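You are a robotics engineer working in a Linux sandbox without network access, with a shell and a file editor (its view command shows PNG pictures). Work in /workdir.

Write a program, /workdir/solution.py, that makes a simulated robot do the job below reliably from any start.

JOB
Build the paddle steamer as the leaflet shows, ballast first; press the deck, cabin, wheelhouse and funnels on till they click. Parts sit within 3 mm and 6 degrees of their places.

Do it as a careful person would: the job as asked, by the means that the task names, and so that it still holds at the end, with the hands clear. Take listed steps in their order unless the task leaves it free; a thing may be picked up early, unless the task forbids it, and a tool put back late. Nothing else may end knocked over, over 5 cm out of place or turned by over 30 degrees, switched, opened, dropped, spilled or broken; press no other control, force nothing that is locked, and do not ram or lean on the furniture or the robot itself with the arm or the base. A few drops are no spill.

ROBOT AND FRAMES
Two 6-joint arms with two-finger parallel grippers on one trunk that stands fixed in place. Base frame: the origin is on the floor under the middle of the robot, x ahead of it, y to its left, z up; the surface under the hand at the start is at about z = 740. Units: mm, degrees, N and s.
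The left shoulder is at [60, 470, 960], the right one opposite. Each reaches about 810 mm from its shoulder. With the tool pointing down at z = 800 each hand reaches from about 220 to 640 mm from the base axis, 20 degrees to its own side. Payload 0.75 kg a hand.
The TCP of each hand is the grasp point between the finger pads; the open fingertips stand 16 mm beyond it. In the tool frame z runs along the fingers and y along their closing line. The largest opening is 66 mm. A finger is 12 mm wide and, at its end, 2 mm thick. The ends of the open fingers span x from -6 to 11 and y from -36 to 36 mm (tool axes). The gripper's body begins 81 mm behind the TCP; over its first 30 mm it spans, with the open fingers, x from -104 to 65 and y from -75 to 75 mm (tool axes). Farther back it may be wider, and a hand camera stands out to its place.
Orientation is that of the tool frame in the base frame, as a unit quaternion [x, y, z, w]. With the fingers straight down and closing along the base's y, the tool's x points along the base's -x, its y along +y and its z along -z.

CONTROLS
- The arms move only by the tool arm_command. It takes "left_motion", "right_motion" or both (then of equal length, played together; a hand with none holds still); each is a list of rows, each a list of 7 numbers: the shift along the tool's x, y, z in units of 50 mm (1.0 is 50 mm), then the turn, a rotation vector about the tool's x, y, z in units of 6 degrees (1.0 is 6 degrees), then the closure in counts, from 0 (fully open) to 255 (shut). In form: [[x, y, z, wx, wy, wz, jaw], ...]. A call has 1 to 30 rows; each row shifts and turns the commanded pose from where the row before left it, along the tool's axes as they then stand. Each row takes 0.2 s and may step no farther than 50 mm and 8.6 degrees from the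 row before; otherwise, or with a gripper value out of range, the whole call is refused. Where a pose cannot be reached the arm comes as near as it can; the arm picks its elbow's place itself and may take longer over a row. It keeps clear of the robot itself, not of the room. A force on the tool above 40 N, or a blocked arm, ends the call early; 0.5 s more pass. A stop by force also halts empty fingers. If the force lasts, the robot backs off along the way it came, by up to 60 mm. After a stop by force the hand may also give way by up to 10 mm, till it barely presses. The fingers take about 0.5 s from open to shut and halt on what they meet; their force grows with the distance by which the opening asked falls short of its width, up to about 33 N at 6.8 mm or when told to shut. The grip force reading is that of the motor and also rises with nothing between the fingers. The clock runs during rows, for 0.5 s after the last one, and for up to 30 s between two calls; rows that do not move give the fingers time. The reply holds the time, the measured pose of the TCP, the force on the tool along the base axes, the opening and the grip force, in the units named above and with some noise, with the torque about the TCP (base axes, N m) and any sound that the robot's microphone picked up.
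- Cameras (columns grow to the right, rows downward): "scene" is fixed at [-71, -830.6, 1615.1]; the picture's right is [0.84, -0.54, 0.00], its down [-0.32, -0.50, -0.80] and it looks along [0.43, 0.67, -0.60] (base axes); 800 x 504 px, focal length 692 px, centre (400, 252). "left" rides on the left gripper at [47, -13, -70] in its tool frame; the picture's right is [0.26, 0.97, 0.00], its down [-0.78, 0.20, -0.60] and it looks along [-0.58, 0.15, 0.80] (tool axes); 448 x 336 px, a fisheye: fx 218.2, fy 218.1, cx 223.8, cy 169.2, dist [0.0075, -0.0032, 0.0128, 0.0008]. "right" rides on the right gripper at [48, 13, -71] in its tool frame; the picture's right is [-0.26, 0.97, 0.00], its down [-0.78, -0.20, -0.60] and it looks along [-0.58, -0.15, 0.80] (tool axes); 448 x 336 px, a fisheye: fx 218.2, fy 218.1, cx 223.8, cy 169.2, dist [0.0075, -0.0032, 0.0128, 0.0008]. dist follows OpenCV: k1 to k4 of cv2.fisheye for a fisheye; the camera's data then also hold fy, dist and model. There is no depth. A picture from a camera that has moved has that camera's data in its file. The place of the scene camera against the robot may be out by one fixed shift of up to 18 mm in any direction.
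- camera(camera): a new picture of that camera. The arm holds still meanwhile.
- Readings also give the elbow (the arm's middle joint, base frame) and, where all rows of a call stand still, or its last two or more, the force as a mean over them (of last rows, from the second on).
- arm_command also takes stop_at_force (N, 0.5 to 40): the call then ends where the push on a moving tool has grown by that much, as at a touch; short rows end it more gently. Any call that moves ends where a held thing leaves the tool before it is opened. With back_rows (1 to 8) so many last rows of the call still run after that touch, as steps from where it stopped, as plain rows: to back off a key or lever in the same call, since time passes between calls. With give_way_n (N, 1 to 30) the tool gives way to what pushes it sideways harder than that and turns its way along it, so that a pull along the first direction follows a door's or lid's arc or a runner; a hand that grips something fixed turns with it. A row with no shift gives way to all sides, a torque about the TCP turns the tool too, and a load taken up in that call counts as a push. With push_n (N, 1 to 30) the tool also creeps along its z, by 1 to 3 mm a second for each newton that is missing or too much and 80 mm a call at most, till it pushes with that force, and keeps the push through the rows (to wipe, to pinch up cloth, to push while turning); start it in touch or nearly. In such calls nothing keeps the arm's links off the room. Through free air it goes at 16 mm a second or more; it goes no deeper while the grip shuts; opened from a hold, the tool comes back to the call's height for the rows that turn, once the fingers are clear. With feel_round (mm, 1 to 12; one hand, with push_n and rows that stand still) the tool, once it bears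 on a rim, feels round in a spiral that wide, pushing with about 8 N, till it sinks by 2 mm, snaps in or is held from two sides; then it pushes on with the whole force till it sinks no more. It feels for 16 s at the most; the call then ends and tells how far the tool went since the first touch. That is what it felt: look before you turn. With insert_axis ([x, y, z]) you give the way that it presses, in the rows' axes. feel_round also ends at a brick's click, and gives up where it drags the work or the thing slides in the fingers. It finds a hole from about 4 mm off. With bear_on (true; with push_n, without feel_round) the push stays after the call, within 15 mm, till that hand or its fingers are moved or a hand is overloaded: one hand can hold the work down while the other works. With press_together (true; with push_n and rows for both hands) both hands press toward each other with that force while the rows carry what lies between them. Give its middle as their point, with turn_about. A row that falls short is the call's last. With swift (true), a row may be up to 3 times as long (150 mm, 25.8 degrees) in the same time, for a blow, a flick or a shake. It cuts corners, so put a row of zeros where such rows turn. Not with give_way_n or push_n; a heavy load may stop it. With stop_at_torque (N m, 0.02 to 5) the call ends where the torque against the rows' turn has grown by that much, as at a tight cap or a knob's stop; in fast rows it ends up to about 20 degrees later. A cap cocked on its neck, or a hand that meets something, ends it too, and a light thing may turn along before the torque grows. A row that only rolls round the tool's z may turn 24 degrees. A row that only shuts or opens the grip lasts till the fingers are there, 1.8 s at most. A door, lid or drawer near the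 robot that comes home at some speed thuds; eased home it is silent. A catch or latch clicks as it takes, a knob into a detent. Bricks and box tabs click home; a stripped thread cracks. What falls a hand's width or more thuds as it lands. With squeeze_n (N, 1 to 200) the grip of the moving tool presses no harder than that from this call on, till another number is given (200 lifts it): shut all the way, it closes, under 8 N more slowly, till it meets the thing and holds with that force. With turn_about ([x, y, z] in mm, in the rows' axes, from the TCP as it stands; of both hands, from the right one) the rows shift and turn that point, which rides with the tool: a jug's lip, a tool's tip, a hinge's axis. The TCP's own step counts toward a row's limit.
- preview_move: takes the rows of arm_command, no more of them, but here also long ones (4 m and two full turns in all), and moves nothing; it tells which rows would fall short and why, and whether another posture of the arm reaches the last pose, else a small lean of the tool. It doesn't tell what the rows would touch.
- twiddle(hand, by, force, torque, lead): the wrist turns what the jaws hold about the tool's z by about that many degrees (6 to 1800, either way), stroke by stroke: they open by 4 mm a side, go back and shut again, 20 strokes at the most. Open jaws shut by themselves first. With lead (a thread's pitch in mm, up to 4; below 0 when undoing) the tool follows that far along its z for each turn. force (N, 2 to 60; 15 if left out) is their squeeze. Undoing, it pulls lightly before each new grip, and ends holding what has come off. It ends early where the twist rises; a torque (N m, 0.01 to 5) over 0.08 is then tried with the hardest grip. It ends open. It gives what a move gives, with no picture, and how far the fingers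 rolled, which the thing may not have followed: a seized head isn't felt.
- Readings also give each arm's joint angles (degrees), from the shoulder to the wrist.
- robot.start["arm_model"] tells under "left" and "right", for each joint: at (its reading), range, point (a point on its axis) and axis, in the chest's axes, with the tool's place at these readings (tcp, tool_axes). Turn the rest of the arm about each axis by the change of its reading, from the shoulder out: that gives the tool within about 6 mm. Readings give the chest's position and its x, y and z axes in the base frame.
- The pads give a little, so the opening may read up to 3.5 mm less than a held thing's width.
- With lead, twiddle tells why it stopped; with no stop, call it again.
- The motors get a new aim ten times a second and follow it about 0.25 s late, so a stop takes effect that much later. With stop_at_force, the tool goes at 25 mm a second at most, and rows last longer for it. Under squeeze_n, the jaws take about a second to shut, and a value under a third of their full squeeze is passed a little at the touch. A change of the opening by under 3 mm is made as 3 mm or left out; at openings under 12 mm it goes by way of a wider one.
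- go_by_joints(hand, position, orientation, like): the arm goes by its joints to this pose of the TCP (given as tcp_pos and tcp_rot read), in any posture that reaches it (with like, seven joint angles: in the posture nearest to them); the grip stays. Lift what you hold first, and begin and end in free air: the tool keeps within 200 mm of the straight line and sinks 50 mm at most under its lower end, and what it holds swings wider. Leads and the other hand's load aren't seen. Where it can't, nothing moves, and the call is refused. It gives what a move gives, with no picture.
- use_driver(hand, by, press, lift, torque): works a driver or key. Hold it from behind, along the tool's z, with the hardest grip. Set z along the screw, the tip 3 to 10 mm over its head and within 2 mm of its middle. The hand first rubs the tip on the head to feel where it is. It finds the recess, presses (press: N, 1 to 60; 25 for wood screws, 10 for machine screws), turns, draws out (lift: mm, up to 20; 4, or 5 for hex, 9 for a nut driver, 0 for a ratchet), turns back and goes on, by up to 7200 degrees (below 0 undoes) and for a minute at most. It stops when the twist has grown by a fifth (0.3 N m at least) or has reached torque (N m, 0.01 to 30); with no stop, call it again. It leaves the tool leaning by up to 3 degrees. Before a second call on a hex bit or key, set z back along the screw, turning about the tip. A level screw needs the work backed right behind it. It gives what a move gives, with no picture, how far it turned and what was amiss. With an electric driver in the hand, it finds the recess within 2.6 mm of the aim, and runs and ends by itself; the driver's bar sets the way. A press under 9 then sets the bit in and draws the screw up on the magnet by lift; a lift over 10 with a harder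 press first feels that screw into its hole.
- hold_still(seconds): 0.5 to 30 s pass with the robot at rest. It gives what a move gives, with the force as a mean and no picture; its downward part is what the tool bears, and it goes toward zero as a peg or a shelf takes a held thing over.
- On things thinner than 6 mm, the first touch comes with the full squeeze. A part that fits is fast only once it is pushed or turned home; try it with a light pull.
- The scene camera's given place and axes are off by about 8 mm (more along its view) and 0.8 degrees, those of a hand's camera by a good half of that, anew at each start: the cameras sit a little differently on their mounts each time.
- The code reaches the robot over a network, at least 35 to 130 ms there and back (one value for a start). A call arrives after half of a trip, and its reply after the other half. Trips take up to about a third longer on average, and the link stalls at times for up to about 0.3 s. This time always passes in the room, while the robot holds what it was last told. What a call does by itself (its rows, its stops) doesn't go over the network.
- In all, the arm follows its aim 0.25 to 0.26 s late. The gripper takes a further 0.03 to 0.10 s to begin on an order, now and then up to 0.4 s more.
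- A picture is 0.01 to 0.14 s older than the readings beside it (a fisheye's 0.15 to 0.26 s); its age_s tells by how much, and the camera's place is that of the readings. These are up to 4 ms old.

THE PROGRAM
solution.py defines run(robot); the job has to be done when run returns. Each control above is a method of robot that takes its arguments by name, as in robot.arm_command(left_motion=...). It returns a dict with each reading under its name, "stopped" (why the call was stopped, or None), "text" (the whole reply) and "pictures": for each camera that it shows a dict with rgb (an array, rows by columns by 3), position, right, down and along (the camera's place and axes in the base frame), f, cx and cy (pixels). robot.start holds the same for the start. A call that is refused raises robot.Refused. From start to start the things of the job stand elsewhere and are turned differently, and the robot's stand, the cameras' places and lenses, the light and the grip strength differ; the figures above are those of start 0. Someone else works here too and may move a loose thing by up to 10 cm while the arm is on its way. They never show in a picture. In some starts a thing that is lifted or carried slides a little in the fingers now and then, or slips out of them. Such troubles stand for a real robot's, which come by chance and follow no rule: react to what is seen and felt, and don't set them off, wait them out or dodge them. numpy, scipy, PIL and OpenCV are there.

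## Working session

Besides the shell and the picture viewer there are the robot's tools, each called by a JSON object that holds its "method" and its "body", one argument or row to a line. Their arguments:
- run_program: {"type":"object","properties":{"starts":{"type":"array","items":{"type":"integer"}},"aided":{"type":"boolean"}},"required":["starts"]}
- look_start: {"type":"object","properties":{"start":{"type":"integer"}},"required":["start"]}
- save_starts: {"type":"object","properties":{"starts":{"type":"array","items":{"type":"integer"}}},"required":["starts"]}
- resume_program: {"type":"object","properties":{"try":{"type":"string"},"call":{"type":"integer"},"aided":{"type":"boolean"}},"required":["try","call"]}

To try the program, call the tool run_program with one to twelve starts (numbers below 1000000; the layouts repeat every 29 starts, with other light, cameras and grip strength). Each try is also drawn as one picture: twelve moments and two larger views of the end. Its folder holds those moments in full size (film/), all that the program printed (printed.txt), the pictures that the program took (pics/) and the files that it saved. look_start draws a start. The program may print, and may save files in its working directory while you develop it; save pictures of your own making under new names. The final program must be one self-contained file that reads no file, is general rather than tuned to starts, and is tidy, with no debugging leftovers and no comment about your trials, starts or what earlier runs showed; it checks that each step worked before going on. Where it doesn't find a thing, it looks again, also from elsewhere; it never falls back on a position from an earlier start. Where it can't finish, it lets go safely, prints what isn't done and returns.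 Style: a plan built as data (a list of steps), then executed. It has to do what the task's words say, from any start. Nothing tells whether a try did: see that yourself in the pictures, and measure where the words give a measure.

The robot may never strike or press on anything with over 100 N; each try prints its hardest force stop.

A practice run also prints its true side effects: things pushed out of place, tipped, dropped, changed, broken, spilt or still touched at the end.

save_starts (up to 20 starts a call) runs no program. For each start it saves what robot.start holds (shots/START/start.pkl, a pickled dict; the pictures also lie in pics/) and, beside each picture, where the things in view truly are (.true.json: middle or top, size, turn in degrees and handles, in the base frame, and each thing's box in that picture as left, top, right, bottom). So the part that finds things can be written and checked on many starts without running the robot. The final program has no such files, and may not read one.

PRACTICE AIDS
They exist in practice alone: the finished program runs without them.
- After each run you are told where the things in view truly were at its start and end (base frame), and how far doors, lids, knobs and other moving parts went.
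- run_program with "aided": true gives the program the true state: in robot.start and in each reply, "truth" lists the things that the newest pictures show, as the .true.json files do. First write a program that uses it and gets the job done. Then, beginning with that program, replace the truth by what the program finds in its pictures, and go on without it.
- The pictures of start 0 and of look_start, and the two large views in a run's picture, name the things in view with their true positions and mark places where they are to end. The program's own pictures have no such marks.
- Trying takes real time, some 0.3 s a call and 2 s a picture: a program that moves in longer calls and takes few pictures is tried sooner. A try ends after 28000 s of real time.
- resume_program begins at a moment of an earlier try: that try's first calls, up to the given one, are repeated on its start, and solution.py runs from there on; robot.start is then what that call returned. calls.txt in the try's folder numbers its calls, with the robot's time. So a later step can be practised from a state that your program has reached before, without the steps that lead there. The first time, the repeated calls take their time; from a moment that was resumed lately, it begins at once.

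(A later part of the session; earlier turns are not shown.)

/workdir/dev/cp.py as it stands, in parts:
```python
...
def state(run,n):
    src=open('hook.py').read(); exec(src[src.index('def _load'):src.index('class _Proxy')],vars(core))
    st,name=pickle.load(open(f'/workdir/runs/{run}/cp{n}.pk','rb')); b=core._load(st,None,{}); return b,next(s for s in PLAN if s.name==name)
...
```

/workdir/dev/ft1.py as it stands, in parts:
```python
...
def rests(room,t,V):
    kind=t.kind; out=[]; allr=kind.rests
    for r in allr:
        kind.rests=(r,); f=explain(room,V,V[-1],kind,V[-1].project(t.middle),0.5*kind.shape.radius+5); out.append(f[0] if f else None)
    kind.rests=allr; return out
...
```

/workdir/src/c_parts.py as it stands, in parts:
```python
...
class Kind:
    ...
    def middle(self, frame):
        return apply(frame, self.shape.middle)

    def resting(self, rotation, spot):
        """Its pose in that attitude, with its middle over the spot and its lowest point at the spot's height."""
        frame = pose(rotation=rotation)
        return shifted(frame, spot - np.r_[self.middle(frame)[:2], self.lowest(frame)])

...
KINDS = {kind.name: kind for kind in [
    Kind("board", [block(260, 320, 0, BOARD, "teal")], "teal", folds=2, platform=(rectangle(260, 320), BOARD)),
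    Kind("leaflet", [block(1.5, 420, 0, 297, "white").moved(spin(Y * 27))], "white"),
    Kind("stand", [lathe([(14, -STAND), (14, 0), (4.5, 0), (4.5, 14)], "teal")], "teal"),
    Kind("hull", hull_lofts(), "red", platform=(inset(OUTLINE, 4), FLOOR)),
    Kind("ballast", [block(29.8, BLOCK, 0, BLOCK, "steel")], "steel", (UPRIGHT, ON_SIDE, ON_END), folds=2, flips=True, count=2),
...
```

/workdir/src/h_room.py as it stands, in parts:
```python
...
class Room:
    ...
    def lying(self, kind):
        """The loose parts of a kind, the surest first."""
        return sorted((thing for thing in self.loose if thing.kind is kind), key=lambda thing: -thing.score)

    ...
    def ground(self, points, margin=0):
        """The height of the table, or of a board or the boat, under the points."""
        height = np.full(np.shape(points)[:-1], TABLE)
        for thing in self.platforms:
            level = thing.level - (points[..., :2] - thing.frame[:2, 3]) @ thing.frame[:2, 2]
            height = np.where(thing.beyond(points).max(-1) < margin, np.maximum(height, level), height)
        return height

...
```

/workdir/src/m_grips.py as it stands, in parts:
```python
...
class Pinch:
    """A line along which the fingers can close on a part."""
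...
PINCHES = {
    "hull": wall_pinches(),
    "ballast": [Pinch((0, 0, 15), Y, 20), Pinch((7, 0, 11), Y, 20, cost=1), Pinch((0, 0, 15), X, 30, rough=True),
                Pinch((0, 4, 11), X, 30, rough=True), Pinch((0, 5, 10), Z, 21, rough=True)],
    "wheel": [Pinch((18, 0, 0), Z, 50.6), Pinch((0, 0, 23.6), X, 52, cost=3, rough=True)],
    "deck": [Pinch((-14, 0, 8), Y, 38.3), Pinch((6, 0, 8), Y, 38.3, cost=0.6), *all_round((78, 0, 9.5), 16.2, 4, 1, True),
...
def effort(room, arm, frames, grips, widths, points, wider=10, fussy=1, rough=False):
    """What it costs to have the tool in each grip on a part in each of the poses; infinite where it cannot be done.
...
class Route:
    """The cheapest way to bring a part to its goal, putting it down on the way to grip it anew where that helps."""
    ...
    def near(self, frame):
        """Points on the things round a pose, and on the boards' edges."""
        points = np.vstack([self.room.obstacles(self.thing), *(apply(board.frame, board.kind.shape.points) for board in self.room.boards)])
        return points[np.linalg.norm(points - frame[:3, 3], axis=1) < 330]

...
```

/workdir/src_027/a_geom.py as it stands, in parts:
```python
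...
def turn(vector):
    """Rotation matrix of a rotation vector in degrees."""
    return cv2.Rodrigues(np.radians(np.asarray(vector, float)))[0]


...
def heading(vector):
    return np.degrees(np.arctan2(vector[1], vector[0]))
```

```bash
cd /workdir && cat src/c_parts.py src/h_room.py src/n_plan.py src/k_ways.py
```

```text
# ---------------------------------------------------------------- the parts
# Every part has its own axes: x toward the bow, z up from its foot (the deck's from its top face).

HALF_OUTLINE = [(107, 7), (90, 23.6), (69, 36), (45, 43.5), (19, 46), (-107, 46)]
OUTLINE = np.array(HALF_OUTLINE + [(x, -y) for x, y in HALF_OUTLINE[::-1]], float)
BALLAST_BAYS = (-63, 10)
AXLE = (-141, 0, 29.6)
RIM, FLOOR, DECK, ROOF = 34.1, 3.2, 37.1, 29.2
BOARD, STAND = 8, 7     # the heights of the boards on the table, and of a lifebuoy's stand on them
BLOCK = 20.1            # the side of a ballast block; it is truly 20 wide and 21 high


def decal(outline, paint, normal, at):
    return stack([(outline, -0.3), (outline, 0.05)], paint).moved(pose(at, np.c_[np.cross(Z, normal), Z, normal]))


def hull_lofts():
    inner = inset(OUTLINE, 3.5)
    lofts = [stack([(OUTLINE * [0.955, 0.85], 0), (OUTLINE, 22), (OUTLINE, RIM), (inner, RIM), (inset(OUTLINE, 4.1), FLOOR)], "red")]
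    for x in BALLAST_BAYS:
        outer, inner = rectangle(36.2, 26.2, x), rectangle(32.4, 22.4, x)
        lofts.append(stack([(outer, FLOOR), (outer, 9), (inner, 9), (inner, FLOOR)], "red", closed=True))
    profile = [(-155, 41), (-148.1, 41), (-144.8, 35), (-144.7, 27), (-137.3, 27), (-137.2, 35), (-133.9, 41),
               (-127.1, 41), (-121.1, 27), (-107, 27)]
    for y in (33, -33):
        rings = [[(x, y + 2.85, z), (x, y - 2.85, z), (x, y - 2.85, 13), (x, y + 2.85, 13)] for x, z in profile]
        lofts.append(Loft(np.array(rings), "red"))
    return lofts


def deck_lofts():
    lofts = [stack([(OUTLINE, -3), (OUTLINE, 0)], "tan"), block(80.3, 38.3, 0, 16, "tan", -24), tube(8.1, 5.7, 0, 16, "tan", 78)]
    for side in (1, -1):
        lofts.append(lathe([(4.3, 0), (4.3, 14.3), (3, 16.2)], "tan", -88, 24 * side, sides=16))
        lofts.append(tube(13, 11.2, 0, 6.6, "tan", 44, 22 * side))
    return lofts


def cabin_lofts():
    lofts = [block(88, 45.5, 0, ROOF, "white"), block(20.3, 28.3, ROOF, 38.5, "white", 28)]
    lofts += [lathe([(6.35, ROOF), (6.35, 42.2), (5.15, 44)], "white", x) for x in (-31, -4)]
    porthole = lathe([(4.5, 0)], "glass", sides=12).rings[0, :, :2]
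    return lofts + [decal(porthole, "glass", side * Y, (k * 22.1, side * 22.75, 13.8))
                    for side in (1, -1) for k in (-1.5, -0.5, 0.5, 1.5)]


def wheelhouse_lofts():
    lofts = [block(27.4, 35.5, 0, 27, "blue"), block(31, 39, 27, 30, "blue")]
    for side in (1, -1):
        lofts.append(decal(rectangle(19.9, 10.6), "pane", side * Y, (0, side * 17.75, 15.6)))
        lofts += [decal(rectangle(12.4, 10.6), "pane", side * X, (side * 13.7, y, 15.6)) for y in (9.2, -9.2)]
    return lofts


def wheel_lofts():
    """The wheel's z is its axle, and its origin the middle."""
    lofts = [lathe([(25.2, -22), (25.2, 22)], "yellow"), lathe([(2.6, -39.2), (2.6, 39.2)], "steel", sides=12)]
    for low, high, radius, sides in ((22, 25.3, 26, 36), (25.3, 28.7, 5.8, 12)):
        lofts += [lathe([(radius, z0), (radius, z1)], "yellow", sides=sides) for z0, z1 in ((low, high), (-high, -low))]
    return lofts


def lifebuoy_lofts():
    profile = [(10.3 + 4.7 * np.sin(angle), 4.9 - 4.9 * np.cos(angle)) for angle in np.arange(12) * np.pi / 6]
    return [lathe(profile, "buoy", closed=True)]


def pennant_lofts():
    flag = np.array([(5.5, 2.2), (29.8, 11), (5.5, 19.8)])
    return [tube(6, 4.2, 0, 22, "flag"), stack([(flag, -1), (flag, 1)], "flag").moved(spin(Z * 180) @ spin(X * 90))]


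# Levels of a finger along the tool's z: z, its x from and to, and its y from and to beyond half the opening.
FINGER = np.array([
    [-81, -20, 18.5, 8.1, 27.2], [-58.7, -19.5, 18.6, 8, 27.1], [-55.5, -26.1, 24.4, 7.6, 26.9],
    [-50.2, -26.5, 27.2, 7, 26.4], [-45.2, -24.2, 26.7, 6.3, 25.9], [-35.1, -20.4, 18.4, 5.2, 24.6],
    [-10, -11.4, 13.3, 2.75, 13.9], [16, -1.5, 8.4, -0.1, 1.7]])


def fingers(opening, spare=0.0):
    levels = FINGER + np.array([0, -spare, spare, opening / 2 - spare, opening / 2 + spare])
    return Shape([Loft(np.array([[(x1, s * y1, z), (x0, s * y1, z), (x0, s * y0, z), (x1, s * y0, z)][::s]
                                 for z, x0, x1, y0, y1 in levels]), "finger") for s in (1, -1)], 2)


@dataclass
class Kind:
    name: str
    lofts: list
    paint: str
    rests: tuple = ((0, 0, 0),)     # the turns in which it can lie on a table, the usual one first
    folds: int = 1                  # how often it repeats round its z; 0 if it is round
    flips: bool = False             # it is the same upside down
    count: int = 1                  # how many of them the boat has
    least: float = 0.95             # the score that a close look at one has to reach
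    odd: float = 0.03               # by how much an unusual way of lying has to score better than the usual one
    platform: tuple = None          # the outline and height of a level face on which other things can lie
    foot: float = 0                 # how far it reaches down beyond what shows of it

    def __post_init__(self):
        self.shape = Shape(self.lofts, np.clip(np.ptp(self.lofts[0].rings[..., 0]) / 80, 1.2, 4))
        self.skin = np.vstack([self.shape.skin(3 + self.shape.radius / 40), self.shape.corners])
        self.skin = self.skin[np.unique(np.round(self.skin / 2.5), axis=0, return_index=True)[1]]
        self.bulk = ConvexHull(self.shape.corners).area / 4         # the mean area of its shadow

    def lowest(self, frame):
        return apply(frame, self.shape.corners)[:, 2].min() - self.foot

    def middle(self, frame):
        return apply(frame, self.shape.middle)

    def resting(self, rotation, spot):
        """Its pose in that attitude, with its middle over the spot and its lowest point at the spot's height."""
        frame = pose(rotation=rotation)
        return shifted(frame, spot - np.r_[self.middle(frame)[:2], self.lowest(frame)])

    def twins(self, steps=24):
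        """The turns that leave it looking the same."""
        count, middle = self.folds or steps, pose(self.shape.middle * Z)
        return np.array([spin(Z * 360 * k / count) @ middle @ spin(X * flip) @ inverse(middle)
                         for flip in (0, 180)[:1 + self.flips] for k in range(count)])


UPRIGHT, ON_SIDE, ON_END, INVERTED = (0, 0, 0), (90, 0, 0), (0, 90, 0), (180, 0, 0)
KINDS = {kind.name: kind for kind in [
    Kind("board", [block(260, 320, 0, BOARD, "teal")], "teal", folds=2, platform=(rectangle(260, 320), BOARD)),
    Kind("leaflet", [block(1.5, 420, 0, 297, "white").moved(spin(Y * 27))], "white"),
    Kind("stand", [lathe([(14, -STAND), (14, 0), (4.5, 0), (4.5, 14)], "teal")], "teal"),
    Kind("hull", hull_lofts(), "red", platform=(inset(OUTLINE, 4), FLOOR)),
    Kind("ballast", [block(29.8, BLOCK, 0, BLOCK, "steel")], "steel", (UPRIGHT, ON_SIDE, ON_END), folds=2, flips=True, count=2),
    Kind("wheel", wheel_lofts(), "yellow", (ON_SIDE, (30, 0, 0)), folds=0, flips=True),
    Kind("deck", deck_lofts(), "tan", least=1.05, platform=(OUTLINE, 0), foot=7),
    Kind("barrel", [lathe([(8.95, 0), (10.1, 8.7), (10.1, 10.9), (10.1, 17.1), (10.1, 19.3), (8.95, 28)],
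                          lambda band, sector: "hoop" if band in (1, 3) else "green")],
         "green", (UPRIGHT, ON_SIDE), folds=0, flips=True, count=2, least=0.85),
    Kind("lifebuoy", lifebuoy_lofts(), "buoy", folds=0, flips=True, count=2),
    Kind("cabin", cabin_lofts(), "white", (UPRIGHT, ON_SIDE, (-90, 0, 0)), least=1.2,
         platform=(rectangle(88, 45.5), ROOF)),
    Kind("funnel", [lathe([(7.4, 15), (7.4, 0), (10, 0), (10, 35.6), (6.7, 35.6), (6.7, 43.5), (5.25, 46)], "yellow")],
         "yellow", (UPRIGHT, ON_SIDE, INVERTED), folds=0, count=2),
    Kind("wheelhouse", wheelhouse_lofts(), "blue", (UPRIGHT, (86, 0, 0), (0, 86, 0), INVERTED), folds=2),
    Kind("mast", [lathe([(4.5, 0), (4.5, 16), (6, 16), (6, 70.3), (2.9, 70.3), (2.9, 94.5), (1.9, 96)], "brown")],
         "brown", (UPRIGHT, ON_SIDE), folds=0),
    Kind("funnel top", [tube(11, 8.2, 0, 15, "black")], "black", (UPRIGHT, ON_SIDE), folds=0, flips=True, count=2, odd=0.31),
    Kind("pennant", pennant_lofts(), "flag", (UPRIGHT, (89.8, -7.5, 7.5)), flips=True),
]}
QUARTER_ROLL = pose(Z * BLOCK / 2) @ spin(X * 90) @ pose(-Z * BLOCK / 2)    # turns a ballast block on its side

# ---------------------------------------------------------------- what is where

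TABLE = 740.0
TABLE_FROM, TABLE_TO = np.array([170, -680]), np.array([870, 680])
PLINTH = (183, 850)             # how far forward and how high the robot's own body reaches
COLUMN = (120, 960)             # the radius and height of the column under each shoulder
WOBBLE = doubt(0.8, 0.25)       # of a calibrated camera's pose
BODY = np.array([[-104, 65], [-75, 75], [-230, -81]])
CAMERA_BOX = np.array([[20, 72], [-40, 40], [-81, -62]])


@dataclass(eq=False)
class Thing:
    kind: Kind
    frame: np.ndarray
    covariance: np.ndarray = field(default_factory=lambda: doubt(2, 2))
    score: float = 2            # how well the pictures bear it out

    @property
    def solid(self):
        return self.kind.shape, self.frame

    @property
    def middle(self):
        return self.kind.middle(self.frame)

    @property
    def skin(self):
        return apply(self.frame, self.kind.skin)

    @property
    def level(self):
        return self.frame[2, 3] + self.kind.platform[1]

    @property
    def outward(self):
        """The level directions out over each side of its platform."""
        outline = self.kind.platform[0]
        return np.cross(unit(np.c_[np.roll(outline, -1, 0) - outline, np.zeros(len(outline))]), Z) @ self.frame[:3, :3].T

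    def beyond(self, points):
        """How far the points lie beyond each side of its platform."""
        outline, outward = self.kind.platform[0], self.outward[:, :2]
        corners = apply(self.frame, np.c_[outline, np.zeros(len(outline))])[:, :2]
        return points[..., :2] @ outward.T - (corners * outward).sum(1)

    def overlaps(self, other):
        near = np.linalg.norm(self.middle - other.middle) < self.kind.shape.radius + other.kind.shape.radius
        return near and (cKDTree(self.skin).query(other.skin)[0] < 4).mean() > 0.35


def gripper_corners(tools, openings):
    """For each tool pose, sixteen corners of the fingers and then those of the gripper's body."""
    boxes = [[(x0, x1), (-y, y), (z,)] for z, x0, x1, _, y in FINGER[[3, 5, 6, 7]]]
    boxes += [*BODY[:2], np.linspace(*BODY[2], 4)], CAMERA_BOX
    corners = np.array([corner for box in boxes for corner in itertools.product(*box)])
    spread = Y * np.sign(corners) * (np.arange(len(corners)) < 16)[:, None]
    return apply(tools, corners + spread * np.reshape(openings, (-1, 1, 1)) / 2)


def clearance(tools, openings, points, enough=30):
    """For each tool pose, how near the gripper comes to the points, on its way in along its fingers too."""
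    result = np.full(len(tools), float(enough))
    for number, (tool, half) in enumerate(zip(tools, np.broadcast_to(openings, len(tools)) / 2)):
        x, y, z = tool[:3, :3].T @ (points - tool[:3, 3]).T
        near = (z < 16 + enough) & (abs(y) < 75 + enough) & (abs(x + 16) < 88 + enough) & (z > BODY[2, 0] - enough)
        if near.any():
            x, y, z = x[near], abs(y[near]), z[near]
            back, front, outer = (np.interp(z, FINGER[:, 0], FINGER[:, column]) for column in (1, 2, 4))
            gaps = [np.max([back - x, x - front, half - y, y - half - outer, z - 16], 0)]
            gaps += [np.max([box[0, 0] - x, x - box[0, 1], y - box[1, 1], z - box[2, 1]], 0) for box in (BODY, CAMERA_BOX)]
            result[number] = min(enough, np.min(gaps))
    return result


class Room:
    def __init__(self):
        self.boards, self.leaflet = [], []
        self.stands = []        # that parts were taken from
        self.loose = []         # parts that lie about
        self.boat = []          # the hull, and the parts fitted so far
        self.held = []
        self.failed = []        # tool poses at which taking or leaving a part did not work

    @property
    def things(self):
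        return [*self.leaflet, *self.loose, *self.boat, *self.held]

    @property
    def floor(self):
        """The height that the arms keep above on their ways; higher while the mast could stand anywhere."""
        return TABLE + (70 if any(thing.kind.name == "mast" and thing.score > 1.08 for thing in self.things) else 125)

    def lying(self, kind):
        """The loose parts of a kind, the surest first."""
        return sorted((thing for thing in self.loose if thing.kind is kind), key=lambda thing: -thing.score)

    def wanted(self, kind):
        return kind.count - sum(thing.kind is kind for thing in self.boat + self.held)

    def add(self, thing):
        """Takes a new find in among the loose parts, unless surer ones rule it out."""
        rivals = [other for other in self.things if other.overlaps(thing)]
        if thing.score > thing.kind.least - 0.3 and all(other in self.loose and other.score < thing.score for other in rivals):
            self.loose = [other for other in self.loose if other not in rivals] + [thing]
            extra = self.lying(thing.kind)[self.wanted(thing.kind):]
            self.loose = [other for other in self.loose if other not in extra]

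    def obstacles(self, but=None):
        things = self.leaflet + self.stands + self.loose + self.boat
        return np.vstack([np.zeros((1, 3))] + [thing.skin for thing in things if thing is not but])

    @property
    def platforms(self):
        return [thing for thing in self.boards + self.boat if thing.kind.platform]

    def ground(self, points, margin=0):
        """The height of the table, or of a board or the boat, under the points."""
        height = np.full(np.shape(points)[:-1], TABLE)
        for thing in self.platforms:
            level = thing.level - (points[..., :2] - thing.frame[:2, 3]) @ thing.frame[:2, 2]
            height = np.where(thing.beyond(points).max(-1) < margin, np.maximum(height, level), height)
        return height

    def headroom(self, points):
        """How far the lowest of the points is above the ground, or above the robot's own body."""
        x, y, z = np.moveaxis(points, -1, 0)
        robot = np.maximum((x < PLINTH[0]) * PLINTH[1], (np.hypot(x - SHOULDER[0], abs(y) - SHOULDER[1]) < COLUMN[0]) * COLUMN[1])
        return (z - np.maximum(robot, self.ground(points, 2))).min(-1)

    def move_boat(self, frame):
        change = frame @ inverse(self.boat[0].frame)
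        for thing in self.boat:
            thing.frame = change @ thing.frame
# ---------------------------------------------------------------- the plan


@dataclass
class Step:
    name: str
    kind: str
    on: str = None          # the earlier step whose part carries this one
    at: tuple = (0, 0, 0)   # its place, in that part's axes
    entry: float = 0        # how far above that place it first meets its socket or peg
    click: bool = False
    turned: tuple = UPRIGHT
    hides: bool = False     # in the fingers, it hides the boat from the camera
    shows: bool = True      # it can still be seen on the finished boat

    @property
    def place(self):
        return pose(self.at, turn(self.turned))


PLAN = [
    Step("hull", "hull", shows=False),
    Step("fore ballast", "ballast", "hull", (BALLAST_BAYS[1], 0, FLOOR), 6.5, shows=False),
    Step("aft ballast", "ballast", "hull", (BALLAST_BAYS[0], 0, FLOOR), 6.5, shows=False),
    Step("paddle wheel", "wheel", "hull", AXLE, 17, turned=ON_SIDE),
    Step("deck", "deck", "hull", (0, 0, DECK), 7, click=True, hides=True),
    Step("port barrel", "barrel", "deck", (44, 22, 0), 6.6),
    Step("starboard barrel", "barrel", "deck", (44, -22, 0), 6.6),
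    Step("port lifebuoy", "lifebuoy", "deck", (-88, 24, 0), 16.2),
    Step("starboard lifebuoy", "lifebuoy", "deck", (-88, -24, 0), 16.2),
    Step("cabin", "cabin", "deck", (-24, 0, 0), 16, click=True),
    Step("aft funnel", "funnel", "cabin", (-31, 0, ROOF), 14.8, click=True),
    Step("fore funnel", "funnel", "cabin", (-4, 0, ROOF), 14.8, click=True),
    Step("wheelhouse", "wheelhouse", "cabin", (28, 0, ROOF), 9.3, click=True),
    Step("mast", "mast", "deck", (78, 0, 0), 16),
    Step("aft funnel top", "funnel top", "aft funnel", (0, 0, 35.6), 10.4),
    Step("fore funnel top", "funnel top", "fore funnel", (0, 0, 35.6), 10.4),
    Step("pennant", "pennant", "mast", (0, 0, 70.3), 25.7),
]


def berth(room, hull):
    """A place for the hull at which both hands reach it from above, clear of the other parts."""
    places = np.array([pose([x, y, TABLE], turn(Z * -90)) for x in range(260, 321, 10) for y in (-50, -40, -30)])
    others = cKDTree(room.obstacles(hull)[:, :2])
    outlines = apply(places, hull.kind.skin[::5])
    free = others.query(outlines[..., :2])[0].min(1) * (room.ground(outlines, 6).max(1) == TABLE)
    return places[(np.minimum(free, 45) - 0.3 * np.linalg.norm(places[:, :2, 3] - [280, -40], axis=1)).argmax()]
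# ---------------------------------------------------------------- ways through the room

SIGHT = unit([-0.26, 0.08, 0.96])      # from a camera, in its tool's axes, to where the fingers hide least
LOOKING = np.array([turn(Z * yaw) @ DOWN @ turn(Y * pitch) @ turn(X * roll)
                    for yaw in range(0, 360, 20) for pitch in (-20, 0, 18, 36) for roll in (-24, 0, 24)])


def raised(arm, tool, height):
    """The pose brought up to a height (along the fingers, if they are empty), and drawn in as far as the arm needs."""
    way = Z if arm.load or tool[2, 2] > -0.5 else tool[:3, 2] / tool[2, 2]
    tool = shifted(tool, way * max(0, height - tool[2, 3]))
    inward = unit((arm.shoulder - tool[:3, 3]) * [1, 1, 0])
    tools = shifted(tool, inward * np.array([0, *range(6, 200, 6), *range(-6, -100, -6)])[:, None])
    easy = np.isfinite(arm.strain(tools))
    return tools[easy.argmax()] if easy.any() else None


def travel(room, arm, goal, dip=0, margin=18):
    """Goes up, across and down to a pose, no higher than the things on the way ask for."""
    start, points, floor, best = arm.tool, room.obstacles(), room.floor - dip, (-np.inf, None)
    tree = cKDTree(points)
    opening = arm.gap if arm.load else max(arm.gap, WIDEST * (1 - arm.jaw / 255))
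    for lift in (0, 15, 30, 45, 60, 80, 105, 135, 170):
        corners = [raised(arm, tool, min(start[2, 3], goal[2, 3]) + lift) for tool in (start, goal)]
        if any(corner is None for corner in corners):
            break
        first, last = (arm.joints_for(corner) for corner in corners)
        count = int((abs(last - first) / [3.5, 4, 6, 7, 7, 7]).max()) + 2
        across = np.linspace(first, last, count)
        tools = arm.pose_at(np.linspace(first, last, 2 * count))
        gripper = gripper_corners(tools, opening)
        spare = [clearance(tools, opening, points).min(), gripper[..., 2].min() - floor + margin, room.headroom(gripper).min() + 8]
        if arm.load:
            swept = apply(tools @ arm.grip, arm.load.kind.skin[::3])
            spare += [tree.query(swept, distance_upper_bound=30)[0].min(), room.headroom(swept).min()]
        best = max(best, (min(spare), (corners, across)), key=lambda entry: entry[0])
        if best[0] >= margin:
            break
    if best[0] < 5:
        raise Mishap(f"no free way for the {arm.name} arm")
    (up, over), across = best[1]
    path = [*(arm.line(start, up, 25) if not np.allclose(start, up) else []), *across]
    path += arm.line(over, goal, 20) if not np.allclose(over, goal) else [across[-1]]
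    arm.follow(path)
    arm.command = None


def viewpoint(room, arm, target, distance, earlier=(), dip=0):
    """The best pose from which the arm's camera sees a point, unlike the earlier ones; None if there is none."""
    reaches = distance * np.array([1, 1.2, 1.45, 1.75])
    sights = arm.mount[:3, 3] + SIGHT * [1, arm.side, 1] * reaches[:, None]
    tools = pose(target - np.einsum("rij,dj->dri", LOOKING, sights), LOOKING)
    costs = arm.strain(tools) + 3 * (reaches[:, None] / distance - 1)
    tools, costs = tools[np.isfinite(costs)], costs[np.isfinite(costs)]
    eyes, corners = apply(tools, arm.mount[None, :3, 3])[:, 0], gripper_corners(tools, WIDEST)
    slant = angle_between(eyes - target, Z)
    costs += (angle_between(tools[:, :3, 2], -Z) / 40) ** 2 + ((slant - 20) / 18) ** 2
    costs += abs(arm.joints_for(tools) - arm.joints).max(1) / 130
    for tool in earlier:
        unlike = np.linalg.norm(turn_vector(tools[:, :3, :3] @ tool[:3, :3].T), axis=1)
        costs += 4 * np.exp(-(unlike / 60) ** 2 - (np.linalg.norm(tools[:, :3, 3] - tool[:3, 3], axis=1) / 200) ** 2)
    allowed = (corners[..., 2].min(1) > room.floor - dip) & (room.headroom(corners) > 12)
    if not room.leaflet:
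        allowed &= corners[..., 0].max(1) < TABLE_TO[0] - 190
    points = room.obstacles()
    for number in np.flatnonzero(allowed)[np.argsort(costs[allowed])]:
        if clearance(tools[number, None], WIDEST, points)[0] > 22:
            return tools[number]
    return None


def park(room, arm):
    if not arm.parked:
        travel(room, arm, pose([300, 450 * arm.side, TABLE + 210], turn(Z * 60 * -arm.side) @ DOWN))
        arm.parked = True
```

```bash
cd /workdir && cat src/g_arm.py && cat dev/q13.py dev/q14.py dev/q15.py dev/cp.py
```

```text
# ---------------------------------------------------------------- the arms

SHOULDER = np.array([60.0, 470, 960])
UPPER_ARM, FOREARM, HAND = np.array([60.0, 0, 300]), 299.7, 199.6
JOINT_AXES = (Z, Y, Y, X, Y, X)
JOINT_RANGES = np.array([[-168, 168], [-95, 68], [27, 168], [-120, 120], [13, 119], [-169, 169]])
LINK_WEIGHTS = np.array([0, 7.75, 3.14, 4.02, 1.13, 5.4])      # N
SAG = np.array([0, 0.175, 0.16, 0.55, 0.25, 0])                # degrees that each joint gives per N m
FRICTION = np.array([0.28, 0.69, 0.43, 0.11, 0.07, 0.27])      # degrees by which each joint trails its command
WIDEST = 66.0
DOWN = np.diag([-1.0, 1, -1])


class Mishap(Exception):
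    """Something did not go as planned; the step is tried afresh."""


class Impasse(Exception):
    """Trying again will not help."""


class Arm:
    """One arm with its gripper and camera. Its poses and joint angles are the true ones, as far as they are known."""

    def __init__(self, robot, name):
        self.robot, self.name = robot, name
        self.side = 1 if name == "left" else -1
        self.shoulder = SHOULDER * [1, self.side, 1]
        self.offsets = np.zeros(6)          # true joint angles less the ones read
        self.jaw, self.parked = 0, False
        self.load = self.grip = self.pinch = None   # the thing in the fingers, its pose in the tool's axes, and how it is held
        self.plumb = Z                      # which way was down, in the tool's axes, when it was taken
        self.tries, self.clicked = 0, False         # how often it was offered up since, and whether it was heard to click
        self.note(robot.start)
        self.mount = inverse(self.tool) @ camera_pose(robot.start["pictures"][name])
        self.gains = np.ones(3)             # the camera's white balance
        self.command = None                 # unknown until the arm is given an absolute pose

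    # Kinematics; these take one posture or a stack of them.

    def chain(self, joints):
        """The tool's pose, and the axis and place of each joint."""
        angles = np.asarray(joints, float) - [0, 0, 90, 0, 0, 0]
        rotation, place, axes, places = np.eye(3), self.shoulder, [], []
        for number, (axis, link) in enumerate(zip(JOINT_AXES, (0 * X, UPPER_ARM, FOREARM * X, 0 * X, 0 * X, HAND * X))):
            rotation = rotation @ turns(axis, angles[..., number])
            axes.append(rotation @ axis)
            places.append(place + 0 * axes[-1])
            place = place + rotation @ link
        return pose(place, rotation @ turn(Y * 90)), np.stack(axes, -2), np.stack(places, -2)

    def pose_at(self, joints):
        return self.chain(joints)[0]

    def slopes(self, joints, point):
        """How a point of the tool shifts and the tool turns for a degree of each joint."""
        tool, axes, places = self.chain(joints)
        return np.c_[np.radians(np.cross(axes, apply(tool, point) - places)), axes].T

    def joints_for(self, tool):
        """The joint angles for a tool pose; NaN where it is too far."""
        wrist = tool[..., :3, 3] - HAND * tool[..., :3, 2] - self.shoulder
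        span, upper = np.linalg.norm(wrist, axis=-1), np.linalg.norm(UPPER_ARM)
        with np.errstate(invalid="ignore"):
            rise = np.arccos((upper ** 2 + span ** 2 - FOREARM ** 2) / (2 * upper * span))
            bend = np.arccos((span ** 2 - upper ** 2 - FOREARM ** 2) / (2 * upper * FOREARM))
        crank = np.arctan2(UPPER_ARM[0], UPPER_ARM[2])
        waist = np.degrees(np.arctan2(wrist[..., 1], wrist[..., 0]))
        shoulder, elbow = np.degrees(np.arccos(wrist[..., 2] / span) - rise - crank), np.degrees(bend + crank)
        rest = (turns(Z, waist) @ turns(Y, shoulder + elbow - 90)).swapaxes(-1, -2) @ tool[..., :3, :3] @ turn(Y * -90)
        hand = np.degrees([np.arctan2(rest[..., 1, 0], -rest[..., 2, 0]), np.arccos(rest[..., 0, 0].clip(-1, 1)),
                           np.arctan2(rest[..., 0, 1], rest[..., 0, 2])])
        return np.stack([waist, shoulder, elbow, *hand], -1)

    def strain(self, tool):
        """How awkward a pose is: 0 for an easy one, infinite for one out of reach."""
        joints = self.joints_for(tool)
        room = np.minimum(joints - JOINT_RANGES[:, 0], JOINT_RANGES[:, 1] - joints)
        return np.where((room > 0).all(-1), (np.clip(1 - room / [10, 14, 31, 50, 20, 10], 0, 1) ** 2).sum(-1), np.inf)

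    def command_for(self, joints, direction=0, push=0):
        """The pose to command for these angles, allowing for gravity, friction and a downward push."""
        tool, axes, places = self.chain(joints)
        centres = np.array([places[0], places[1] + 0.7 * (places[2] - places[1]), places[2] + 0.35 * (places[3] - places[2]),
                            places[2] + 0.85 * (places[3] - places[2]), apply(tool, [0, 0, -155]), apply(tool, [15, 0, -95])])
        levers = np.einsum("ja,jla->jl", axes, np.cross(np.vstack([centres, tool[:3, 3]]) - places[:, None], -Z)) / 1000
        load = np.triu(levers[:, :6]) @ LINK_WEIGHTS - 1.55 * push * levers[:, 6]
        friction = FRICTION * [1, abs(load[1]) / 7, 1, 1, 1, 1]
        return self.pose_at(joints - self.offsets + direction * friction - SAG * load)

    # Readings

    def note(self, reply):
        """Takes in a reply. The angles are read coarsely, so the tool's read pose refines them."""
        self.angles, self.gap = list(reply[self.name + "_joint angles"]), reply[self.name + "_finger_gap"]
        self.clicked |= "snap" in reply["text"]
        coarse = np.delete(self.angles, 2) * [-self.side, 1, 1, -self.side, 1, -self.side]
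        read = pose(reply[self.name + "_tcp_pos"], Rotation.from_quat(reply[self.name + "_tcp_rot"]).as_matrix())
        slopes, error = self.slopes(coarse, (0, 0, 0)), difference(read, self.pose_at(coarse))
        self.read = coarse + slopes.T @ np.linalg.solve(slopes @ slopes.T + 3 * np.eye(6), error)
        if self.load:
            self.load.frame = self.tool @ self.grip

    @property
    def joints(self):
        return self.read + self.offsets

    @property
    def tool(self):
        return self.pose_at(self.joints)

    def snap(self):
        view = View(self.robot.camera(camera=self.name)["pictures"][self.name], self.gains)
        view.arm, view.read, view.gap = self, self.read, self.gap
        return self.placed(view)

    def placed(self, view):
        """Gives one of this arm's pictures the camera pose that the present calibration implies."""
        tool = self.pose_at(view.read + self.offsets)
        view.place(tool @ self.mount, fingers(view.gap, 0.4), tool)
        return view

    # Motion

    def send(self, rows, **options):
        for first in range(0, len(rows), 30):
            motion = [[float(value) for value in row] for row in rows[first:first + 30]]
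            reply = self.robot.arm_command(**{self.name + "_motion": motion}, **options)
            self.note(reply)
            if reply["stopped"] or "out of reach" in reply["text"]:
                self.command = None
                raise Mishap(f"the {self.name} arm fell short: {reply['stopped'] or 'out of reach'}")

    def anchor(self):
        """Rows are steps from the last command, of which long ways lose track: sets it to where the arm is."""
        self.command = self.command_for(self.joints)
        with suppress(self.robot.Refused):
            self.note(self.robot.go_by_joints(hand=self.name, position=self.command[:3, 3].tolist(), like=self.angles,
                                              orientation=Rotation.from_matrix(self.command[:3, :3]).as_quat().tolist()))

    def rows_to(self, command):
        step, self.command = inverse(self.command) @ command, command
        rotation = turn_vector(step)
        count = int(max(np.linalg.norm(step[:3, 3]) / 49, np.linalg.norm(rotation) / 8.5)) + 1
        return [[*step[:3, 3] @ turn(rotation * k / count) / (50 * count), *rotation / (6 * count), self.jaw]
                for k in range(count)]

    def follow(self, path):
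        """Goes through a list of postures, and then eases off so that the joints do not creep on."""
        if self.command is None:
            self.anchor()
        rows, turning, direction, self.parked = [], self.joints, np.zeros(6), False
        for joints in [*path, path[-1]]:
            moved = abs(joints - turning) > 0.025
            direction, turning = np.where(moved, np.sign(joints - turning), direction), np.where(moved, joints, turning)
            rows += self.rows_to(self.command_for(joints, direction))
        self.send(rows + self.rows_to(self.command_for(path[-1])))

    def line(self, start, end, pace):
        """The postures along a straight way between two poses, slowing down at its end."""
        change = difference(end, start)
        count = int(max(np.linalg.norm(change[:3]) / pace, np.linalg.norm(change[3:]) / 6)) + 1
        shares = [*np.arange(1, count) / count, 1 - 0.3 / count, 1]
        path = self.joints_for(np.array([nudged(start, change * share) for share in shares]))
        if np.isnan(path).any() or abs(np.diff(path, axis=0)).max() > 90:
            raise Mishap(f"the {self.name} arm cannot go straight there")
        return list(path)

    def slide(self, tool, pace=12):
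        self.follow(self.line(self.tool, tool, pace))

    def feel_in(self):
        """Bearing lightly on a rim, feels round till what it holds sinks in."""
        with suppress(Mishap):      # the robot ends the call when it has sunk
            self.send([[0] * 6 + [self.jaw]] * 2, push_n=8, feel_round=3, insert_axis=(-self.tool[2, :3]).tolist())
        self.command = None

    def press(self):
        """Pushes straight down, ever harder, till something is heard to snap home."""
        joints = self.joints
        with suppress(Mishap):      # the robot's own force limit may end the push
            for push in range(10, 46, 5):
                if not self.clicked:
                    self.send(self.rows_to(self.command_for(joints, 0, push)) + [[0] * 6 + [self.jaw]])
                    trace("press", "", push=push, F=np.array(_R.last[self.name + "_force"]), went=difference(self.tool, self.pose_at(joints)))  # DEV
        self.follow([self.joints])

    def settle(self, tool, point=(0, 0, 0), tolerance=0.45, tries=3):
        """Takes out what is left of the error at a point of the tool, above all sideways.

        Small steps are left to the wrist, whose joints stick least.
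        """
        slack, missed = np.array([tolerance, tolerance, 2, 1, 1, 1]), np.zeros(6)
        for _ in range(tries):
            joints, now = self.joints, self.tool
            error = np.r_[apply(tool, point) - apply(now, point), difference(tool, now)[3:]] / slack
            if abs(error).max() < 1:
                break
            slopes, reluctance = self.slopes(joints, point) / slack[:, None], np.array([30, 15, 15, 0.1, 0.1, 0.1])
            for _ in range(2):
                step = np.linalg.solve(slopes.T @ slopes + np.diag(reluctance), slopes.T @ error)
                reluctance = np.where(abs(step) < FRICTION * [0.3, 0.2, 0.3, 0, 0, 0.5], 1e9, 0.1)
            extra = np.where(missed * step > 0, 0.6 * missed, 0)
            self.follow([joints + (step + extra) / 2, joints + step + extra])
            missed = np.clip(joints + step + extra - self.joints, -0.3, 0.3)

    def set_opening(self, opening, at_once=True):
        self.jaw = int(round(255 * np.clip(1 - opening / WIDEST, 0, 1)))
        if at_once:
            self.send([[0] * 6 + [self.jaw]] * 2)
from cp import *
for run,n in (('027_start62',483),('027_start62',505),('027_start61',725),('027_start61',747),('027_start60',507)):
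    b,step=state(run,n); room=b.room; thing=room.lying(KINDS[step.kind])[0]
    if step.kind=='pennant': thing.frame=thing.kind.resting(turn(Z*heading(thing.frame[:3,0]))@turn(thing.kind.rests[1]),np.r_[thing.middle[:2],TABLE])
    t=time.time(); r=Route(room,b.arms,thing,b.fitted[step.on].frame@step.place,True)
    try:
        arm,F,g,p=r.best_grip(); tool=F@g
        print(run,n,arm.name,p,'cost %.1f tilt %.0f slope %.0f'%(r.cost,angle_between(tool[:3,2],-Z),abs(angle_between(tool[:3,1],Z)-90)),room.headroom(gripper_corners(np.array([tool]*2),p.width+np.array([3,10]))),clearance(np.array([tool]*4),p.width+np.array([22,16,10,5]),r.near(tool),4),time.time()-t)
    except Mishap as m: print(m,time.time()-t)
from cp import *
import core
K=KINDS['pennant']; room=Room(); F=K.resting(turn(K.rests[1]),np.array([400,-400,TABLE])); print(F)
for yaw in (24,26,28,30,32,34):
  for depth in (-1,-1.5,-2):
    core.PINCHES['pennant']=[Pinch((0,0,13),turn(Z*y)@X,12,depth,2,True) for y in (yaw,-yaw)]
    G=Grips(K); tools=F@G.frames; tilt=angle_between(tools[:,:3,2],-Z); slope=abs(angle_between(tools[:,:3,1],-Z)-90); up=angle_between(G.frames[:,:3,2],-Z)
    tips=room.headroom(gripper_corners(tools,15)[:,:16]); ok=(tilt<54)&(slope<36)&(up<54)
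    print(yaw,depth,np.unique(np.c_[up,slope,tips][ok].round(1),axis=0).tolist())
from cp import *
for n in (483,505):
  b,step=state('027_start62',n); room=b.room; thing=room.lying(KINDS[step.kind])[0]; arm=b.arms[1]
  r=Route(room,b.arms,thing,b.fitted[step.on].frame@step.place,True); G=r.grips; frames=thing.frame@thing.kind.twins(72); pts=r.near(thing.frame); rim=np.vstack([apply(t.frame,t.kind.shape.points) for t in room.boards])
  for askew,short,wider in [(0,0,5),(0,1.5,5),(0,3,5),(10,0,8),(-10,0,8),(10,2,8),(-10,2,8),(10,4,8),(-10,4,8),(20,3,10),(-20,3,10)]:
   for p in PINCHES[thing.kind.name][1:]:
    m=np.array([q is p for q in G.pinches]); g=G.frames[m]@pose(PAD-short*Z)@spin(Z*askew)@pose(-PAD); tools=(frames[:,None]@g[None]).reshape(-1,4,4); op=p.width+wider
    tilt=angle_between(tools[:,:3,2],-Z); slope=abs(angle_between(tools[:,:3,1],-Z)-90)
    st=arm.strain(tools)+arm.strain(shifted(tools,15*Z-15*tools[:,:3,2])); c=gripper_corners(tools,p.width+3); tips,body=room.headroom(c[:,:16]),room.headroom(c[:,16:])
    ok=np.isfinite(st)&(tilt<60)&(body>0)&(tips>-2)
    if not ok.any(): continue
    R=np.c_[tilt[ok],slope[ok],st[ok],tips[ok],body[ok],clearance(tools[ok],op,pts),clearance(tools[ok],op,rim),clearance(tools[ok],op,room.leaflet[0].skin)]
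    R=R[np.argsort(-np.min(R[:,[3,6,7]],1))][0]
    print(n,askew,short,p.width,'tilt slope strain tips body spare rim leaflet',R.round(1))
"""cp.py RUN N kind: what the grips cost at a checkpoint"""
from tv import *
from fake import Fake
import core
def state(run,n):
    src=open('hook.py').read(); exec(src[src.index('def _load'):src.index('class _Proxy')],vars(core))
    st,name=pickle.load(open(f'/workdir/runs/{run}/cp{n}.pk','rb')); b=core._load(st,None,{}); return b,next(s for s in PLAN if s.name==name)
def report(b,step,thing):
    room=b.room; goal=b.fitted[step.on].frame@step.place; r=Route(room,b.arms,thing,goal,True)
    for arm in b.arms:
        c=effort(room,arm,thing.frame@r.twins,r.grips.frames,r.grips.widths,r.near(thing.frame)).min(0)
        for p in PINCHES[thing.kind.name][:6]:
            m=np.array([q is p for q in r.grips.pinches]); print('   ',arm.name,p.centre,p.axis,m.sum(),'here %.1f onward %.1f total %.1f'%(c[m].min(),r.onward[arm][m].min(),(c+r.onward[arm])[m].min()))
    return r
if __name__=='__main__':
    b,step=state(sys.argv[1],int(sys.argv[2]))
    print([(t.kind.name,t.middle.round(),round(t.score,2)) for t in b.room.loose])
    for t in b.room.lying(KINDS[step.kind]): print(t.frame); report(b,step,t)
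```

```bash
cd /workdir/dev && export OMP_NUM_THREADS=1 OPENBLAS_NUM_THREADS=1 && cat > q16.py <<'E'
from cp import *
import core
for yaw,depth in ((26,-1.5),(28,-1.5),(28,-2),(30,-1.55)):
  core.PINCHES['pennant'][2:]=[Pinch((0,0,13),turn(Z*y)@X,12,depth,2,True) for y in (yaw,-yaw)]
  for run,n in (('027_start61',725),('027_start61',747)):
    b,step=state(run,n); room=b.room; thing=room.lying(KINDS[step.kind])[0]
    thing.frame=thing.kind.resting(turn(Z*heading(thing.frame[:3,0]))@turn(thing.kind.rests[1]),np.r_[thing.middle[:2],room.ground(thing.middle)])
    r=Route(room,b.arms,thing,b.fitted[step.on].frame@step.place,True)
    print(yaw,depth,n,thing.middle.round(),[len(r.stops[a]) for a in b.arms])
    for arm in b.arms:
        c=effort(room,arm,thing.frame@r.twins,r.grips.frames,r.grips.widths,r.near(thing.frame)).min(0)
        for p in PINCHES[thing.kind.name][:6]:
            m=np.array([q is p for q in r.grips.pinches]); print('   ',arm.name,p.centre,p.axis.round(2),m.sum(),'here %.1f onward %.1f total %.1f'%(c[m].min(),r.onward[arm][m].min(),(c+r.onward[arm])[m].min()))
E
python q16.py
```

```text
26 -1.5 725 [ 373. -271.  744.] [144, 132]
    left (0, 0, 13) [0. 1. 0.] 112 here inf onward 2.0 total inf
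    left (0, 0, 11) [0. 0. 1.] 112 here inf onward inf total inf
    left (0, 0, 13) [0.9  0.44 0.  ] 39 here inf onward 7.0 total inf
    left (0, 0, 13) [ 0.9  -0.44  0.  ] 52 here inf onward 6.6 total inf
    right (0, 0, 13) [0. 1. 0.] 112 here inf onward 0.4 total inf
    right (0, 0, 11) [0. 0. 1.] 112 here inf onward inf total inf
    right (0, 0, 13) [0.9  0.44 0.  ] 39 here 1.1 onward 5.3 total inf
    right (0, 0, 13) [ 0.9  -0.44  0.  ] 52 here 1.5 onward 5.0 total inf
26 -1.5 747 [ 360. -360.  744.] [144, 132]
    left (0, 0, 13) [0. 1. 0.] 112 here inf onward 2.0 total inf
    left (0, 0, 11) [0. 0. 1.] 112 here inf onward inf total inf
    left (0, 0, 13) [0.9  0.44 0.  ] 39 here inf onward 7.0 total inf
    left (0, 0, 13) [ 0.9  -0.44  0.  ] 52 here inf onward 6.6 total inf
    right (0, 0, 13) [0. 1. 0.] 112 here inf onward 0.4 total inf
    right (0, 0, 11) [0. 0. 1.] 112 here 1.9 onward inf total inf
    right (0, 0, 13) [0.9  0.44 0.  ] 39 here 1.0 onward 5.3 total inf
    right (0, 0, 13) [ 0.9  -0.44  0.  ] 52 here 1.2 onward 5.0 total inf
28 -1.5 725 [ 373. -271.  744.] [144, 132]
    left (0, 0, 13) [0. 1. 0.] 112 here inf onward 2.0 total inf
    left (0, 0, 11) [0. 0. 1.] 112 here inf onward inf total inf
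    left (0, 0, 13) [0.88 0.47 0.  ] 40 here inf onward 7.0 total inf
    left (0, 0, 13) [ 0.88 -0.47  0.  ] 54 here inf onward 6.6 total inf
    right (0, 0, 13) [0. 1. 0.] 112 here inf onward 0.4 total inf
    right (0, 0, 11) [0. 0. 1.] 112 here inf onward inf total inf
    right (0, 0, 13) [0.88 0.47 0.  ] 40 here 1.3 onward 5.3 total inf
    right (0, 0, 13) [ 0.88 -0.47  0.  ] 54 here 2.0 onward 5.0 total inf
28 -1.5 747 [ 360. -360.  744.] [144, 132]
    left (0, 0, 13) [0. 1. 0.] 112 here inf onward 2.0 total inf
    left (0, 0, 11) [0. 0. 1.] 112 here inf onward inf total inf
    left (0, 0, 13) [0.88 0.47 0.  ] 40 here inf onward 7.0 total inf
    left (0, 0, 13) [ 0.88 -0.47  0.  ] 54 here inf onward 6.6 total inf
    right (0, 0, 13) [0. 1. 0.] 112 here inf onward 0.4 total inf
    right (0, 0, 11) [0. 0. 1.] 112 here 1.9 onward inf total inf
    right (0, 0, 13) [0.88 0.47 0.  ] 40 here 1.2 onward 5.3 total inf
    right (0, 0, 13) [ 0.88 -0.47  0.  ] 54 here 1.4 onward 5.0 total inf
28 -2 725 [ 373. -271.  744.] [144, 132]
    left (0, 0, 13) [0. 1. 0.] 112 here inf onward 2.0 total inf
    left (0, 0, 11) [0. 0. 1.] 112 here inf onward inf total inf
    left (0, 0, 13) [0.88 0.47 0.  ] 42 here inf onward 7.0 total inf
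    left (0, 0, 13) [ 0.88 -0.47  0.  ] 55 here inf onward 6.6 total inf
    right (0, 0, 13) [0. 1. 0.] 112 here inf onward 0.4 total inf
    right (0, 0, 11) [0. 0. 1.] 112 here inf onward inf total inf
    right (0, 0, 13) [0.88 0.47 0.  ] 42 here 1.3 onward 5.3 total inf
    right (0, 0, 13) [ 0.88 -0.47  0.  ] 55 here 1.9 onward 5.0 total inf
28 -2 747 [ 360. -360.  744.] [144, 132]
    left (0, 0, 13) [0. 1. 0.] 112 here inf onward 2.0 total inf
    left (0, 0, 11) [0. 0. 1.] 112 here inf onward inf total inf
    left (0, 0, 13) [0.88 0.47 0.  ] 42 here inf onward 7.0 total inf
    left (0, 0, 13) [ 0.88 -0.47  0.  ] 55 here inf onward 6.6 total inf
    right (0, 0, 13) [0. 1. 0.] 112 here inf onward 0.4 total inf
    right (0, 0, 11) [0. 0. 1.] 112 here 1.9 onward inf total inf
    right (0, 0, 13) [0.88 0.47 0.  ] 42 here 1.2 onward 5.3 total inf
    right (0, 0, 13) [ 0.88 -0.47  0.  ] 55 here 1.4 onward 5.0 total inf
30 -1.55 725 [ 373. -271.  744.] [144, 132]
    left (0, 0, 13) [0. 1. 0.] 112 here inf onward 2.0 total inf
    left (0, 0, 11) [0. 0. 1.] 112 here inf onward inf total inf
    left (0, 0, 13) [0.87 0.5  0.  ] 43 here inf onward 6.8 total inf
    left (0, 0, 13) [ 0.87 -0.5   0.  ] 56 here inf onward 6.6 total inf
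    right (0, 0, 13) [0. 1. 0.] 112 here inf onward 0.4 total inf
    right (0, 0, 11) [0. 0. 1.] 112 here inf onward inf total inf
    right (0, 0, 13) [0.87 0.5  0.  ] 43 here 1.6 onward 5.2 total inf
    right (0, 0, 13) [ 0.87 -0.5   0.  ] 56 here 2.2 onward 5.0 total inf
30 -1.55 747 [ 360. -360.  744.] [144, 132]
    left (0, 0, 13) [0. 1. 0.] 112 here inf onward 2.0 total inf
    left (0, 0, 11) [0. 0. 1.] 112 here inf onward inf total inf
    left (0, 0, 13) [0.87 0.5  0.  ] 43 here inf onward 6.8 total inf
    left (0, 0, 13) [ 0.87 -0.5   0.  ] 56 here inf onward 6.6 total inf
    right (0, 0, 13) [0. 1. 0.] 112 here inf onward 0.4 total inf
    right (0, 0, 11) [0. 0. 1.] 112 here 1.9 onward inf total inf
    right (0, 0, 13) [0.87 0.5  0.  ] 43 here 1.4 onward 5.2 total inf
    right (0, 0, 13) [ 0.87 -0.5   0.  ] 56 here 1.7 onward 5.0 total inf
```

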